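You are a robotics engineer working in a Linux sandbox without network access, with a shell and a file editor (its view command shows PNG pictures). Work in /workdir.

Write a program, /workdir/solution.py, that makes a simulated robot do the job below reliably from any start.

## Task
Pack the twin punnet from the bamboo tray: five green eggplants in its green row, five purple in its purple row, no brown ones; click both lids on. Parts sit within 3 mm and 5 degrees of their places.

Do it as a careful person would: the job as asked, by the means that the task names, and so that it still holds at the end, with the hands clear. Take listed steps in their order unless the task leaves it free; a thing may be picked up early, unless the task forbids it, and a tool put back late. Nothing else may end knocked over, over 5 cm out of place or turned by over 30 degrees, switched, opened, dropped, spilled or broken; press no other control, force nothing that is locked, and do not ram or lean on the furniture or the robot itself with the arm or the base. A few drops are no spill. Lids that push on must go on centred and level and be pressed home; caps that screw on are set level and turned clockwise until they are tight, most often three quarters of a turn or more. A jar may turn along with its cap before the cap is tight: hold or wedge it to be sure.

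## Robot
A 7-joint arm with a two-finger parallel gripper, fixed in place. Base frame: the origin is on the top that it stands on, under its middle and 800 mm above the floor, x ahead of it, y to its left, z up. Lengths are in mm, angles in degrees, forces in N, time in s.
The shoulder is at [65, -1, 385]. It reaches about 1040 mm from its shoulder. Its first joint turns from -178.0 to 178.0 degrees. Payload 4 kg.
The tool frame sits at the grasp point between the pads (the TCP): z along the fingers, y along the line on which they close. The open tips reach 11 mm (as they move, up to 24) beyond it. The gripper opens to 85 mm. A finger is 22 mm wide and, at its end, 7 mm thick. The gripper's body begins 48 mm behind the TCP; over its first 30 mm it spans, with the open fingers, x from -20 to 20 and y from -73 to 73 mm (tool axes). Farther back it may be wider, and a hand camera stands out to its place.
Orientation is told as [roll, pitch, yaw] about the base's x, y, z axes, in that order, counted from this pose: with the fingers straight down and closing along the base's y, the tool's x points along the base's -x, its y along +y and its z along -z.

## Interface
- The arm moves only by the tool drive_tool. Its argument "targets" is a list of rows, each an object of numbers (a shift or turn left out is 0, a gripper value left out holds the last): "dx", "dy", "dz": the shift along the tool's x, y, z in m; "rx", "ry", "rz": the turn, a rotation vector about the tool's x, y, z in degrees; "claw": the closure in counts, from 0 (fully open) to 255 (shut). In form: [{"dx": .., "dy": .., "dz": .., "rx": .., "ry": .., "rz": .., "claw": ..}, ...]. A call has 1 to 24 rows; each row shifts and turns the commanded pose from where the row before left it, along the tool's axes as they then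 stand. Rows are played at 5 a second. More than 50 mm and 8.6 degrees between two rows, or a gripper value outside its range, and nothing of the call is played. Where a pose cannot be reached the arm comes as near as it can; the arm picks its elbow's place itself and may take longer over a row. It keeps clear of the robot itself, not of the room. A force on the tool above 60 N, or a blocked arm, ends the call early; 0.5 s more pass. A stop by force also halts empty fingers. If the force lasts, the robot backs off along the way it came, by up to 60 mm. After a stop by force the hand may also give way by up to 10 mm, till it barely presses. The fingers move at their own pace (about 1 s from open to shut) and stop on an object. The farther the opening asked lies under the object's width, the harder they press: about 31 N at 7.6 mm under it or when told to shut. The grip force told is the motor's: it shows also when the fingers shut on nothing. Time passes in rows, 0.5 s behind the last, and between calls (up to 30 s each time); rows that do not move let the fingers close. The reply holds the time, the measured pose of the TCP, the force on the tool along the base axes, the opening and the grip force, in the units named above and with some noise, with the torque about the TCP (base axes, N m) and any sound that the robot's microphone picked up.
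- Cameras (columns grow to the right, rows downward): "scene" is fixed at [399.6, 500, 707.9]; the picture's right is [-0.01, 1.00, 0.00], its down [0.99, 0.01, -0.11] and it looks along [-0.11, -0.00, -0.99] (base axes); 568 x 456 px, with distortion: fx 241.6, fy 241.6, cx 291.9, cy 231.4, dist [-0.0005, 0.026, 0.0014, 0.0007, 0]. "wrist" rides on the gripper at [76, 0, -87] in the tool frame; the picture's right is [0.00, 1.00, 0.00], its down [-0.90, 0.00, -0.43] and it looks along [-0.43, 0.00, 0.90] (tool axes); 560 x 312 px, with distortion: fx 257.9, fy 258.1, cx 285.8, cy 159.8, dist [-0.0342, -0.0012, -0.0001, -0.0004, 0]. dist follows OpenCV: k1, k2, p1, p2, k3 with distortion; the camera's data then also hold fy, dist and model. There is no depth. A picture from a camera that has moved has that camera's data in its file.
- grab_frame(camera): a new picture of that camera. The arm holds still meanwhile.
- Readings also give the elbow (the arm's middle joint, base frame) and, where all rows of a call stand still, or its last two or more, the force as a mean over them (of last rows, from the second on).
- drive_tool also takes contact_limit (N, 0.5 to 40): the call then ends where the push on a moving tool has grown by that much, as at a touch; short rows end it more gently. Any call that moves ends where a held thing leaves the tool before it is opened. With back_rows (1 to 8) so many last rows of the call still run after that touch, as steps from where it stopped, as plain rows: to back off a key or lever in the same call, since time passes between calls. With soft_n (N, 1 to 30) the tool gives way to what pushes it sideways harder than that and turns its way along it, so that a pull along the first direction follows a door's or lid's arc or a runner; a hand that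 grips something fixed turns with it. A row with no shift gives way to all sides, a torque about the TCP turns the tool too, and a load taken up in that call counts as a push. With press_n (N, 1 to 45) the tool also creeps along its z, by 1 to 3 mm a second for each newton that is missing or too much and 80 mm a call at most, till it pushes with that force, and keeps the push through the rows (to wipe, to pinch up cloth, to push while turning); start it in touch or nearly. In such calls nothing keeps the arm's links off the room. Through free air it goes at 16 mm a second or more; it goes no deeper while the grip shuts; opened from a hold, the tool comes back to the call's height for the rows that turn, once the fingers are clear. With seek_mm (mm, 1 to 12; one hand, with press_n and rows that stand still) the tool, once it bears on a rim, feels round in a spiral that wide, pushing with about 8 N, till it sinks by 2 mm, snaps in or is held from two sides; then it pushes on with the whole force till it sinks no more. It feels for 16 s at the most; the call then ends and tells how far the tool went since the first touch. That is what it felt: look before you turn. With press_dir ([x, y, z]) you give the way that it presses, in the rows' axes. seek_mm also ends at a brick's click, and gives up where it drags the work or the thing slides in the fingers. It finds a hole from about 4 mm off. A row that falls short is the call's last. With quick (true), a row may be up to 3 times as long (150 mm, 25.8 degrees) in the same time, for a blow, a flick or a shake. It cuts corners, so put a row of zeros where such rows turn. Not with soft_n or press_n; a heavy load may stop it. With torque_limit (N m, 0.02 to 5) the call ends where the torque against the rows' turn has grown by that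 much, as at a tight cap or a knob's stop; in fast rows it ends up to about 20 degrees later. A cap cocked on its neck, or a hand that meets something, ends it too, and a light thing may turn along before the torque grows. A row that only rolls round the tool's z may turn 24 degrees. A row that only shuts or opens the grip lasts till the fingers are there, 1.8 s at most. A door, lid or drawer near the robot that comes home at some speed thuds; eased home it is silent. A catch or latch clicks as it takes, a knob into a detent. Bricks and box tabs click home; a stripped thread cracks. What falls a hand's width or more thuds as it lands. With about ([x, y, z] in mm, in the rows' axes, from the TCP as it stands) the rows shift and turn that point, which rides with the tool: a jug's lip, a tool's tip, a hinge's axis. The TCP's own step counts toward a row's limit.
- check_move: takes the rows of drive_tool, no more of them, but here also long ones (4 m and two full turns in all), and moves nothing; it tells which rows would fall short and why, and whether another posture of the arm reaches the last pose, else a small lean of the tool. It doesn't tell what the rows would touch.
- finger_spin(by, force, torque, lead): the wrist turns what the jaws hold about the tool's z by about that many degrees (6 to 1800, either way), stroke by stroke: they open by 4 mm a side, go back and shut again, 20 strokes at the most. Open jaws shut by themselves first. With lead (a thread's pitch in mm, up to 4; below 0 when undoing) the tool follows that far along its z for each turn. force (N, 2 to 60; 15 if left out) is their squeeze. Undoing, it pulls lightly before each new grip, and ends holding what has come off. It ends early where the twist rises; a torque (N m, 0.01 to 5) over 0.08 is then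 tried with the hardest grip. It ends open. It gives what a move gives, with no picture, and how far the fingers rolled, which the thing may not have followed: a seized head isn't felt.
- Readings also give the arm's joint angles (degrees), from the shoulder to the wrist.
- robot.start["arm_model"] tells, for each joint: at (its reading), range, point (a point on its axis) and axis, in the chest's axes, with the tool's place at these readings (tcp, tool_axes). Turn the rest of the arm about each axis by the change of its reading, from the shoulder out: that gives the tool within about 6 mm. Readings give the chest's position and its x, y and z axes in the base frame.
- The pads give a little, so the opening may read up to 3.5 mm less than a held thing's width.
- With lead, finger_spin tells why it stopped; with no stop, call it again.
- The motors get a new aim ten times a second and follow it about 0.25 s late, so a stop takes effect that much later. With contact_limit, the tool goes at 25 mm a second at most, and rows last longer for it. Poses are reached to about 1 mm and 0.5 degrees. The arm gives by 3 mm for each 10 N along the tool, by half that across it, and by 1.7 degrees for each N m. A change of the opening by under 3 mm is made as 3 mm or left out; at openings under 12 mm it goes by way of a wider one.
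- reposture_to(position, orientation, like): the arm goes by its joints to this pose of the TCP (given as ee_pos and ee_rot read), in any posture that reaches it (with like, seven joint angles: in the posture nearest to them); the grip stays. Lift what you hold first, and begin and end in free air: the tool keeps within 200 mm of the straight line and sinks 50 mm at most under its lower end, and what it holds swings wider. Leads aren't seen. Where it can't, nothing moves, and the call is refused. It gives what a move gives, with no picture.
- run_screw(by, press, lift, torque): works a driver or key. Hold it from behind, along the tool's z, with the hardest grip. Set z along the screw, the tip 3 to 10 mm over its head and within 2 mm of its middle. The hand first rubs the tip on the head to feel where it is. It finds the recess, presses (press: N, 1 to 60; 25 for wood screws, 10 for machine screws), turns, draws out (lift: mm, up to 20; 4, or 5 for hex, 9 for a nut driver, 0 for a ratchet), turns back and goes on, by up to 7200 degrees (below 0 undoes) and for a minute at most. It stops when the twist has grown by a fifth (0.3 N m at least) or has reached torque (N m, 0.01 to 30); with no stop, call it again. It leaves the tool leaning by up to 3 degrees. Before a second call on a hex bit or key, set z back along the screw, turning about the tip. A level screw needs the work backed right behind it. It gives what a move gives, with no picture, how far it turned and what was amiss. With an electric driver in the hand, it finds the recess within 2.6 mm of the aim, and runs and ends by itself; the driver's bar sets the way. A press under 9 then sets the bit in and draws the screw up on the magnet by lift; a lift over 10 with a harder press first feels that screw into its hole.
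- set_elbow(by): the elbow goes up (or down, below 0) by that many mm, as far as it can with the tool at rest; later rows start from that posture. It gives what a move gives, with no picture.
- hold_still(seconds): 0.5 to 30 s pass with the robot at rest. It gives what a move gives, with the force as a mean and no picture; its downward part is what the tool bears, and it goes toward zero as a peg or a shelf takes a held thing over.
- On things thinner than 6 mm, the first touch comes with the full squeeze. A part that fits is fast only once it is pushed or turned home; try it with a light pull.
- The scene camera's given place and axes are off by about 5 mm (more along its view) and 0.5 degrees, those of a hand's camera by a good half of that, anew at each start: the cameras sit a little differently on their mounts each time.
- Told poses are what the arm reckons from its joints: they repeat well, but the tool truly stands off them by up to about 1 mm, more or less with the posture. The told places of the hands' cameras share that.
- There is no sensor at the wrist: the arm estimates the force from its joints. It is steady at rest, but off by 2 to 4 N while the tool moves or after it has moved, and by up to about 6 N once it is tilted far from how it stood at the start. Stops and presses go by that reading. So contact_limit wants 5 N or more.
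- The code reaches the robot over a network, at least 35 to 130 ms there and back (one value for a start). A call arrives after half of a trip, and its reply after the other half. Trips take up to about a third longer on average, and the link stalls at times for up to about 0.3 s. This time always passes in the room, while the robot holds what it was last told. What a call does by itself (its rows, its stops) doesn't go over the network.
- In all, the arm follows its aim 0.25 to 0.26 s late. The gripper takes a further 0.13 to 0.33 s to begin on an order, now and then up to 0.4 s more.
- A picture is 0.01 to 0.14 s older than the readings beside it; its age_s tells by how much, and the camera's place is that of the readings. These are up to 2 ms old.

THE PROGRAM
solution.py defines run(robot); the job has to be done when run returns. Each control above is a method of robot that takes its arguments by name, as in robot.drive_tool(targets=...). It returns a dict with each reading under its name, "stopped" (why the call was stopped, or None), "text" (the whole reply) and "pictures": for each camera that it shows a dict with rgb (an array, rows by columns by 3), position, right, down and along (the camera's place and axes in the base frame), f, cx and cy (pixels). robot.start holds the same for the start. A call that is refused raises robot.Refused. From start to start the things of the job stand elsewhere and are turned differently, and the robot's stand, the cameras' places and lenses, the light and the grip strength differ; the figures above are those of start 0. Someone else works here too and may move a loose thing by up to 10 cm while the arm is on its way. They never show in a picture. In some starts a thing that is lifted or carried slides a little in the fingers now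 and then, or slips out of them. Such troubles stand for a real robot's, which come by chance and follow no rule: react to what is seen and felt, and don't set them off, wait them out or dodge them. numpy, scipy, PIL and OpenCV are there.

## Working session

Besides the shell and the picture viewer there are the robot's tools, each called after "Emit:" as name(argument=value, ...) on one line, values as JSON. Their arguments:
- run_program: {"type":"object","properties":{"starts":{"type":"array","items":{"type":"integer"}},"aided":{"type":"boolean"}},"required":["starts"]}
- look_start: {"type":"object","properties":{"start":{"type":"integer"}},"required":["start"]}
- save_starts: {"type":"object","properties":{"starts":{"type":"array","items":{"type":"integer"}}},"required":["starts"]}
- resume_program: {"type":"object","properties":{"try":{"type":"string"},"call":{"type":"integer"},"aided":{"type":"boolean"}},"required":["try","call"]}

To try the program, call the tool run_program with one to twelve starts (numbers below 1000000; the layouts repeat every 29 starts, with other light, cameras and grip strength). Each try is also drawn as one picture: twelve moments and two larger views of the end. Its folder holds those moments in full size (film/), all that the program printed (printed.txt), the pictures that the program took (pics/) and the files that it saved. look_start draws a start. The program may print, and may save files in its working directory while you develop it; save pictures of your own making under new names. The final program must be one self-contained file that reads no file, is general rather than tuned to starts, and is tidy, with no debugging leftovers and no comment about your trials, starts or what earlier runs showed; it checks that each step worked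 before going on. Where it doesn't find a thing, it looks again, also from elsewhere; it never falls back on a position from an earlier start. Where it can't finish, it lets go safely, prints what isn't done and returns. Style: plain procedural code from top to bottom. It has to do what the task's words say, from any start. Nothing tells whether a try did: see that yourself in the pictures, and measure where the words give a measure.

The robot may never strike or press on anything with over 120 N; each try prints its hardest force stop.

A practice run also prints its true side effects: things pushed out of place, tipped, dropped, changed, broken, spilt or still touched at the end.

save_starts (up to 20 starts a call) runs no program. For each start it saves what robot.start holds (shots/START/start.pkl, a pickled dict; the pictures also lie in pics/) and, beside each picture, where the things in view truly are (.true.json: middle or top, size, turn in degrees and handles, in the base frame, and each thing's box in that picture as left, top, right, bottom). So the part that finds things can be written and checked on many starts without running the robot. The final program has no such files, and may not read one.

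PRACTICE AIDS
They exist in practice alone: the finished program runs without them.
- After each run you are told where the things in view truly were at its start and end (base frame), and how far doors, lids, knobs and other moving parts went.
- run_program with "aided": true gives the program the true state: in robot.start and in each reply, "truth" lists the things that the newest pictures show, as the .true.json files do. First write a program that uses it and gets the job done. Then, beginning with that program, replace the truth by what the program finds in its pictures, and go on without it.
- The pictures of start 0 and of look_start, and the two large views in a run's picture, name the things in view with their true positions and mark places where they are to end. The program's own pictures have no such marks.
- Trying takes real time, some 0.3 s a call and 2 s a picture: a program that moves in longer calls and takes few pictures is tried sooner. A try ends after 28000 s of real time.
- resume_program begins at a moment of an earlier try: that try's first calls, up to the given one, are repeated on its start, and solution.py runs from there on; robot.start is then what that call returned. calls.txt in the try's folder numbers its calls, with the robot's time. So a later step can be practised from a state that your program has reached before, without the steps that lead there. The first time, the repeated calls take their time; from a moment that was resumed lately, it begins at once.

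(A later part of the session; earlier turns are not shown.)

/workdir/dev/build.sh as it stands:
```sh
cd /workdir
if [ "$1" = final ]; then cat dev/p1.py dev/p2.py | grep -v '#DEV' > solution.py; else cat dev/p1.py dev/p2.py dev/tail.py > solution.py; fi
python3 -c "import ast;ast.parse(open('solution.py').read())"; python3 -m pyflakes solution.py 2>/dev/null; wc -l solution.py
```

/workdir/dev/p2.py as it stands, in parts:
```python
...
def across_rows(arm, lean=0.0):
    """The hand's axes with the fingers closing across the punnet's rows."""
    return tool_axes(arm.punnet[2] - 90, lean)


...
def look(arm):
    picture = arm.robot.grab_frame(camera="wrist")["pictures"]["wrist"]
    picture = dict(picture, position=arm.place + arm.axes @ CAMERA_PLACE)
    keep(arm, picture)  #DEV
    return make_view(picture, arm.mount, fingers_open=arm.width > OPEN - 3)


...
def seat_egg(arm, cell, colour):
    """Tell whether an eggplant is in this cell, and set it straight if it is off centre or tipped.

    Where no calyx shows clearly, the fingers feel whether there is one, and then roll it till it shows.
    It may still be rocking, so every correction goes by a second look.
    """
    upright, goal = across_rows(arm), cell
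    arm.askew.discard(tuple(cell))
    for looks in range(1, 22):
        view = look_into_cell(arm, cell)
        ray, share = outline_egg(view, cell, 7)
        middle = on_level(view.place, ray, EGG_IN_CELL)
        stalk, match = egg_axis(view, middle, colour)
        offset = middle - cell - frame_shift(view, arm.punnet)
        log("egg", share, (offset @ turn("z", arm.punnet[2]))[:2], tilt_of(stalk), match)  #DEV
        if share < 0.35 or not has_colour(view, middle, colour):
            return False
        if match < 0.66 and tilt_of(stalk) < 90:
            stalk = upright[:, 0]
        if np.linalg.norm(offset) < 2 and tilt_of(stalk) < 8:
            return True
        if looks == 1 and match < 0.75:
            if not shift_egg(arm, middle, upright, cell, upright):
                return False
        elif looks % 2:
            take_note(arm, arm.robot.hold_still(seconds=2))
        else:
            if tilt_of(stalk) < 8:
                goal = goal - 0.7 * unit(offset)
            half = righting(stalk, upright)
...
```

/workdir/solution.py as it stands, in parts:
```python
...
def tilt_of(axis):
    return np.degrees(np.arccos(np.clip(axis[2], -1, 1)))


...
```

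```bash
cd /workdir && cat -n dev/p2_046.py | sed -n '520,$p'
```

```text
   520	    log("!! lid grip", widths, arm.grip)  #DEV
   521	    return False
   522	
   523	
   524	def take_lid(arm, middle, axes, grasp, opening):
   525	    """Measure the lid and grip it; gives its pose, or None if that failed."""
   526	    place, tool = lid_grasp(middle, axes, *grasp)
   527	    if not (travel(arm, place + 110 * UP, tool, opening) and move(arm, place + 45 * UP, tool, step=25)):
   528	        return None
   529	    lid = measure_lid(arm, middle, axes)
   530	    if lid is None or tilt_of(lid[1][:, 2]) > 40:
   531	        return None
   532	    log("lid seen", lid[0] - middle, turn_between(axes, lid[1]))  #DEV
   533	    place, tool = lid_grasp(*lid, *grasp)
   534	    if not move(arm, place + 25 * UP, tool, step=15):
   535	        return None
   536	    if glide(arm, place[2], 9, step=3):
   537	        if arm.place[2] > place[2] + LID_GRIP_DEPTH - 3:
   538	            return None
   539	        glide(arm, arm.place[2] + 0.5, 20)
   540	    if not grip_lid(arm):
   541	        return None
   542	    view = look(arm)
   543	    if in_sight(view, lid[0]) and sticker_near([view], *lid, [0, 1, 5], arm.width / LID_WIDTH) is None:
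   544	        return None
   545	    return lid
   546	
   547	
   548	def park_lid(arm, parking, grasp, lift):
   549	    """Lift the gripped lid by so much and set it on the table where the hand can take it upright."""
   550	    place, tool = lid_grasp(*parking, *grasp)
   551	    rise(arm, arm.place[2] + lift)
   552	    move(arm, at_height(place, arm.aim[2]), tool, step=5, contact_limit=8)
   553	    glide(arm, place[2], 8)
   554	
   555	
   556	def let_go_of_lid(arm, opening):
   557	    set_fingers(arm, opening)
   558	    rise(arm, 125, step=8)
   559	
   560	
   561	def swivel_lid(arm, place, axes):
   562	    """Lift the gripped lid, swing it round in the air and set it down with the hand at this pose.
   563	
   564	    The hand then draws back and straightens up. Tells whether the lid stayed in it all the way.
   565	    """
   566	    rise(arm, LID_LENGTH / 2 + 70)
   567	    kept = move(arm, at_height(place, LID_LENGTH / 2 + 70), axes) and move(arm, place + 12 * UP, axes, step=20)
   568	    glide(arm, place[2] - 2, 7, step=2)
   569	    kept = kept and arm.grip > 1.2
   570	    log("swivelled", kept, arm.width, arm.grip)  #DEV
   571	    look(arm)  #DEV
   572	    set_fingers(arm, LID_OPENING)
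   573	    move(arm, arm.aim - 60 * axes[:, 2], axes, step=10)
   574	    rise(arm, LID_LENGTH + 70, step=40)
   575	    move(arm, arm.aim, tool_axes(yaw_and_tilt(arm.aim, axes)[0]))
   576	    return kept
   577	
   578	
   579	def stand_lid_up(arm, middle, axes, opening):
   580	    """Stand a tipped lid on its end where it lies, its top facing along that place; tells whether that worked.
   581	
   582	    The fingers feel from its width whether it lies on its back or on its side.
   583	    """
   584	    for level in (axes, axes @ turn("z", 180)):
   585	        outward = -np.sign(level[:, 0] @ (middle - SHOULDER))
   586	        plans = []
   587	        for width, height, twist in ((LID_WIDTH, LID_HEIGHT, 0), (LID_HEIGHT, LID_WIDTH, 90 * outward)):
   588	            stood = level @ turn("z", twist) @ turn("x", -90)
   589	            face = at_height(middle, LID_LENGTH / 2) + height / 2 * stood[:, 2]
   590	            plans.append((width, lid_grasp(at_height(middle, height), level, -90, 45, 0),
   591	                          lid_grasp(face, stood, -90, 45, 0)))
   592	        if all(in_reach(*pose) and stand_clearance(*pose) > 10 for plan in plans for pose in plan[1:]):
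   593	            break
   594	    else:
   595	        raise RuntimeError("a tipped lid lies out of reach")
   596	    place, tool = plans[0][1]
   597	    if travel(arm, place + 120 * UP, tool, opening) and move(arm, place + 35 * UP, tool, step=25):
   598	        look(arm)  #DEV
   599	        for width, (place, _), goal in plans:
   600	            if glide(arm, place[2], 9, step=3):
   601	                break
   602	            if grip_lid(arm, width) and arm.width < width:
   603	                return swivel_lid(arm, *goal)
   604	    let_go_of_lid(arm, opening)
   605	    return False
   606	
   607	
   608	def lay_lid_down(arm, foot, axes):
   609	    """Take a standing lid from the side that bears its sticker, and lay it down with that side up."""
   610	    for second_side, level in enumerate((axes, axes @ turn("z", 180))):
   611	        stood = level @ turn("x", 90)
   612	        middle = at_height(foot, LID_LENGTH / 2) + LID_HEIGHT / 2 * stood[:, 2]
   613	        place, tool = lid_grasp(middle, stood, -270, 45, 0)
   614	        hover = place - 70 * tool[:, 2]
   615	        if not (travel(arm, at_height(hover, LID_LENGTH + 70), tool, LID_OPENING) and move(arm, hover, tool)):
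   616	            return
   617	        lid = sticker_near([look(arm)], middle, stood, [0, 1, 2])
   618	        log("standing", lid and (lid[0] - middle) @ stood)  #DEV
   619	        seen = lid is not None and np.linalg.norm(lid[0] - middle) < 20
   620	        if seen:
   621	            place = lid_grasp(at_height(lid[0], LID_LENGTH / 2), stood, -270, 45, 0)[0]
   622	        if seen or second_side:
   623	            if move(arm, place, tool, step=10) and grip_lid(arm):
   624	                swivel_lid(arm, *lid_grasp(at_height(foot, LID_HEIGHT), level, -270, 45, 0))
   625	                return
   626	            move(arm, hover, tool, step=10, opening=LID_OPENING)
   627	        rise(arm, LID_LENGTH + 70, step=40)
   628	
   629	
   630	def level_lid(view, middle, axes, squash=1.0):
   631	    """A lid near this pose; a pitch too slight to be told from one view is taken as none."""
   632	    lid = sticker_near([view], middle, axes, [0, 1, 2, 3, 5], squash)
   633	    if lid and abs(turn_between(axes, lid[1])[0]) < 1.8:
   634	        lid = sticker_near([view], middle, axes, [0, 1, 2, 5], squash)
   635	    return lid
   636	
   637	
   638	def carry_lid(arm, middle, axes, seat):
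   639	    """Centre and level the gripped lid over its row and lower it to the collar; tells whether it was kept.
   640	
   641	    The fingertips stay above the other row's lid: opening beside it, they would jolt the punnet.
   642	    """
   643	    between_pads = np.array([1.0, 0.0, 1.0])
   644	    in_hand, turned = (middle - arm.place) @ arm.axes * between_pads, arm.axes.T @ axes
   645	    level = turn("z", arm.punnet[2])
   646	    on_row = np.linalg.norm(middle - seat) < 14 and np.linalg.norm(turn_between(level, axes)) < 5
   647	    rise(arm, arm.place[2] + 10 if on_row else max(122, arm.place[2] + 50), step=18)
   648	    for height in (16,) if on_row else (50, 22):
   649	        for _ in range(3):
   650	            tool = level @ turned.T
   651	            move(arm, seat + height * UP - tool @ in_hand, tool, step=30)
   652	            expected = arm.place + arm.axes @ in_hand, arm.axes @ turned
   653	            lid = level_lid(look(arm), *expected, arm.width / LID_WIDTH)
   654	            if lid is None or np.linalg.norm(lid[0] - expected[0]) > 12:
   655	                log("!! lid lost")  #DEV
   656	                return False
   657	            log("lid held", height, (lid[0] - seat) @ level, turn_between(level, lid[1]), arm.width, arm.grip)  #DEV
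   658	            seen = (lid[0] - arm.place) @ arm.axes * between_pads
   659	            if np.linalg.norm(seen - in_hand) < 1.5 and np.abs(turn_between(expected[1], lid[1])).max() < 1.5:
   660	                break
   661	            in_hand, turned = seen, arm.axes.T @ lid[1]
   662	    lowest = seat[2] + (16 if len(arm.open_rows) > 1 else 22)
   663	    glide(arm, max((seat - tool @ in_hand)[2] + 2, lowest), 7, step=2)
   664	    look(arm)  #DEV
   665	    glide(arm, arm.place[2], 20)
   666	    return True
   667	
   668	
   669	def lid_on_row(arm, seat, height=75):
   670	    """Tells whether a lid sits centred and level on this row; it cannot lie lower than its seat."""
   671	    level = turn("z", arm.punnet[2])
   672	    travel(arm, seat + height * UP, across_rows(arm), LID_OPENING)
   673	    view = look(arm)
   674	    lid = level_lid(view, seat, level)
   675	    log("lid on row", lid and ((lid[0] - seat) @ level, turn_between(level, lid[1])))  #DEV
   676	    if lid is None or lid[0][2] < seat[2] - 8:
   677	        return False
   678	    middle = on_level(view.place, unit(lid[0] - view.place), max(lid[0][2], seat[2]))
   679	    return np.linalg.norm(middle - seat) < 4 and np.linalg.norm(turn_between(level, lid[1])) < 3
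   680	
   681	
   682	def press_lid(arm, seat):
   683	    """Press on the lid's top with the fingertips; tells whether it clicked or was home already."""
   684	    clicks = arm.clicks
   685	    for limit in (20, 27):
   686	        move(arm, seat + (TIP_REACH + 10) * UP, across_rows(arm), step=20, opening=20)
   687	        touched = glide(arm, seat[2] + TIP_REACH - 14, limit, step=2)
   688	        proud = arm.place[2] - TIP_REACH - seat[2]
   689	        if arm.clicks > clicks or proud > 4.5:
   690	            break
   691	    rise(arm, ABOVE_THINGS)
   692	    return arm.clicks > clicks or (touched and abs(proud) < 3)
   693	
   694	
   695	def nudge_lid(arm, middle, seat):
   696	    """Drag a lid that lies askew on its row toward its seat, with the fingertips on its top."""
   697	    move(arm, at_height(middle, ABOVE_THINGS + 5), across_rows(arm), opening=20)
   698	    if glide(arm, seat[2] + TIP_REACH, 7, step=2):
   699	        beyond = at_height(seat + 6 * unit(at_height(seat - middle, 0)), arm.aim[2])
   700	        drive(arm, [{}] + rows_to(arm, beyond, arm.aim_axes, 1.2) + [{}], press_n=6)
   701	        log("nudged", arm.place, arm.force, arm.stopped)  #DEV
   702	        arm.aim, arm.aim_axes = arm.place, arm.axes
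   703	    rise(arm, 125, step=8)
   704	
   705	
   706	def close_row(arm, colour):
   707	    """Bring a lid onto this row, press it home and see that it sits right.
   708	
   709	    A lid that falls may shake the eggplants, so it goes back to the table and they are checked first.
   710	    """
   711	    seat = seat_of(arm, colour)
   712	    parking = placed(arm.punnet, (-106, -30, LID_HEIGHT)), turn("z", arm.punnet[2])
   713	    failed, shaken = [], False
   714	    for _ in range(24):
   715	        if not shaken and lid_on_row(arm, seat) and press_lid(arm, seat):
   716	            if lid_on_row(arm, seat) or lid_on_row(arm, seat, 55):
   717	                return
   718	        middle, axes, tipped = survey_lids(arm)
   719	        opening = LID_TIGHT_OPENING if over_punnet(arm, middle) or len(failed) % 3 == 2 else LID_OPENING
   720	        if tipped:
   721	            log("== tipped", middle, axes[:, 0])  #DEV
   722	            if stand_lid_up(arm, middle, axes, opening):
   723	                lay_lid_down(arm, middle, axes)
   724	            else:
   725	                failed.append((middle, None))
   726	            continue
   727	        if shaken and middle[2] < LID_HEIGHT + 5:
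   728	            log("== recheck")  #DEV
   729	            pack_rows(arm)
   730	            shaken = False
   731	            continue
   732	        grasp = plan_lid_grasp(middle, axes, parking, failed)
   733	        log("== lid", colour, middle, grasp)  #DEV
   734	        lid = take_lid(arm, middle, axes, grasp, opening)
   735	        if lid is None:
   736	            failed.append((middle, grasp))
   737	            let_go_of_lid(arm, opening)
   738	            if apart(middle, seat) < 50:
   739	                nudge_lid(arm, middle, seat)
   740	        elif shaken or grasp[1:] != (0, 0):
   741	            failed = []
   742	            park_lid(arm, parking, grasp, 50 if shaken else 4)
   743	            let_go_of_lid(arm, opening)
   744	        else:
   745	            shaken = not carry_lid(arm, *lid, seat)
   746	            let_go_of_lid(arm, LID_TIGHT_OPENING)
   747	    raise RuntimeError("a lid could not be put on")
   748	
   749	
   750	def close_rows(arm):
   751	    """Close one row after the other; if a lid is heard to pop off meanwhile, see to the other row again."""
   752	    for colour in (GREEN, PURPLE, GREEN, PURPLE):
   753	        if colour in arm.open_rows:
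   754	            pops = arm.pops
   755	            close_row(arm, colour)
   756	            arm.open_rows.remove(colour)
   757	            if arm.pops > pops:
   758	                arm.open_rows.add(-colour)
   759	
   760	
   761	# ---------------------------------------------------------------- the job
   762	
   763	def run(robot):
   764	    # arm holds the last readings, the commanded pose (aim) and what is known of the job.
   765	    arm = SimpleNamespace(robot=robot, mount=np.zeros(6), punnet=None, clicks=0, pops=0, cramped=False,
   766	                          empty={GREEN: list(range(5)), PURPLE: list(range(5))}, askew=set(), shifts=0,
   767	                          open_rows={GREEN, PURPLE})
   768	    take_note(arm, robot.start)
   769	    arm.aim, arm.aim_axes = arm.place, arm.axes
   770	    try:
   771	        find_punnet(arm)
   772	        pack_rows(arm)
   773	        close_rows(arm)
   774	    except (RuntimeError, ValueError, robot.Refused) as trouble:
   775	        print("Stopped:", trouble)
   776	        if arm.grip > 1.5:
   777	            glide(arm, 35, 7)
   778	            set_fingers(arm, arm.width + 8)
   779	    rise(arm, 200)
   780	    look(arm)  #DEV
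   781	    for colour, name in COLOUR_NAME.items():
   782	        if arm.empty[colour]:
   783	            print(f"Not done: the {name} row lacks {len(arm.empty[colour])} of its eggplants.")
   784	        if colour in arm.open_rows:
   785	            print(f"Not done: the {name} row's lid is not clicked on.")
   786	    if arm.askew:
   787	        print(f"Not done: {len(arm.askew)} of the eggplants could not be set straight in their cells.")
```

```bash
cd /workdir && python3 - <<'E'
s=open('dev/p2.py').read()
old='''    It may still be rocking, so every correction goes by a second look.
    """
    upright, goal = across_rows(arm), cell
'''
new='''    It may still be rocking, so every correction goes by a second look. Once the other row's lid is on,
    the fingers have no room, and it is only looked at.
    """
    upright, goal, has_room = across_rows(arm), cell, -colour in arm.open_rows
'''
assert old in s
s=s.replace(old,new)
old='''        if np.linalg.norm(offset) < 2 and tilt_of(stalk) < 8:
            return True
'''
new='''        if np.linalg.norm(offset) < (2 if has_room else 3) and tilt_of(stalk) < 8:
            return True
        if not has_room:
            break
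'''
assert old in s
s=s.replace(old,new)
open('dev/p2.py','w').write(s)
E
sh dev/build.sh final; grep -n "DEV\|log(\|pickle\|keep(" solution.py; awk 'length>118' solution.py; python3 -m pyflakes solution.py; diff dev/final_037.py solution.py | grep -c '^[<>]'; cat dev/m038.py
```

```text
1287 solution.py
125:    r, g, b = shades = np.log(cv2.GaussianBlur(rgb, (0, 0), 0.8) + 14.0).transpose(2, 0, 1)
474:    grey = np.log(view.rgb.sum(2) + 30)
232
import numpy as np
D={
197:((504,67,180),[(536,151),(473,66),(535,25),(473,109),(535,-18),(473,152),(535,110),(473,-18),(536,67),(471,25)],[(535,67),(473,67)]),
198:((379,333,-135),[(341,414),(359,312),(461,295),(326,342),(432,326),(297,370),(402,355),(418,252),(371,386),(388,282)],[(401,355),(357,311)]),
201:((379,333,-135),[(341,415),(358,312),(431,325),(326,342),(462,296),(297,372),(371,387),(418,251),(401,356),(386,282)],[(401,355),(357,311)]),
202:((379,333,-135),[(342,414),(358,312),(462,294),(328,341),(433,325),(298,369),(402,354),(419,251),(372,384),(387,282)],[(401,355),(358,311)]),
203:((379,333,-135),[(341,417),(357,311),(461,294),(327,341),(430,325),(296,370),(399,355),(417,251),(371,385),(386,279)],[(401,355),(357,311)]),
204:((379,332,-135),[(340,414),(356,311),(461,294),(326,340),(431,325),(295,370),(370,384),(417,251),(400,355),(386,280)],[(400,354),(357,310)]),
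205:((504,-33,180),[(535,50),(472,8),(534,-76),(473,-34),(535,-120),(472,52),(534,8),(472,-76),(535,-34),(472,-119)],[(535,-33),(473,-33)]),
206:((415,368,-135),[(377,450),(394,347),(498,330),(364,377),(467,360),(333,405),(438,390),(453,286),(407,420),(423,316)],[(437,390),(393,346)]),
207:((380,333,-135),[(341,414),(357,311),(432,325),(328,342),(462,295),(298,370),(372,385),(418,251),(402,356),(387,281)],[(402,355),(358,311)]),
208:((379,333,-135),[(342,414),(329,342),(432,324),(358,311),(462,294),(297,372),(373,385),(388,282),(401,355),(418,251)],[(401,355),(357,311)]),
209:((379,333,-135),[(342,416),(327,341),(432,324),(358,311),(462,294),(297,370),(372,385),(389,281),(402,356),(416,252)],[(401,355),(357,311)]),
}
for s,(p,e,l) in D.items():
    a=np.radians(p[2]+180); R=np.array([[np.cos(a),-np.sin(a)],[np.sin(a),np.cos(a)]])
    c=np.array(p[:2],float)
    q=(np.array(e)-c)@R
    side=np.array([1,-1]*5)
    k=np.round(q[:,1]/42.5)
    d=np.c_[q[:,0]-31*side,q[:,1]-42.5*k]
    ok=sorted(k[::2])==[-2,-1,0,1,2]==sorted(k[1::2])
    ql=(np.array(l)-c)@R-[[31,0],[-31,0]]
    print(s,ok,np.round(np.linalg.norm(d,axis=1),1), 'max',np.linalg.norm(d,axis=1).max().round(1),'lids',np.linalg.norm(ql,axis=1).round(1))
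python3.13: No module named pyflakes
```

```bash
cd /workdir && python3 - <<'E'
import ast,builtins,symtable,re
src=open('solution.py').read()
t=ast.parse(src)
top=symtable.symtable(src,'s','exec')
defined={s.get_name() for s in top.get_symbols() if s.is_assigned() or s.is_imported() or s.is_namespace()}
used=set()
def walk(tb):
    for s in tb.get_symbols():
        if s.is_referenced() and (s.is_global() or tb.get_type()=='module' or str(tb.get_type()).endswith('MODULE')): used.add(s.get_name())
        if tb is not top and s.is_local() and not s.is_referenced() and s.get_name() not in('_',) and not s.get_name().startswith('.'):
            # may be used in nested scope
            def nested(tb,n): return any(n in [x.get_name() for x in c.get_symbols() if x.is_free()] or nested(c,n) for c in tb.get_children())
            if not nested(tb,s.get_name()): print('unused local',tb.get_name(),s.get_name())
    for c in tb.get_children(): walk(c)
walk(top)
print('undefined',used-defined-set(dir(builtins)))
print('unused',defined-used)
print(sorted(set(re.findall(r'arm\.(\w+)',src))))
E
```

```text
unused local behind_stand view
unused local behind_stand points
unused local spot_punnet pixels
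unused local misses x
unused local step inner
unused local step outer
unused local egg_axis x
unused local egg_axis y
unused local egg_axis z
unused local misses world
unused local sticker_near moves
unused local sticker_near squash
unused local spot_tipped_lid half
unused local spot_tipped_lid edges
unused local spot_tipped_lid local
unused local reaches_egg middle
unused local reaches_egg axes
unused local survey_lids closed
undefined set()
unused {'run'}
['aim', 'aim_axes', 'askew', 'axes', 'clicks', 'cramped', 'empty', 'grip', 'mount', 'open_rows', 'place', 'pops', 'punnet', 'robot', 'shifts', 'stopped', 'width']
```

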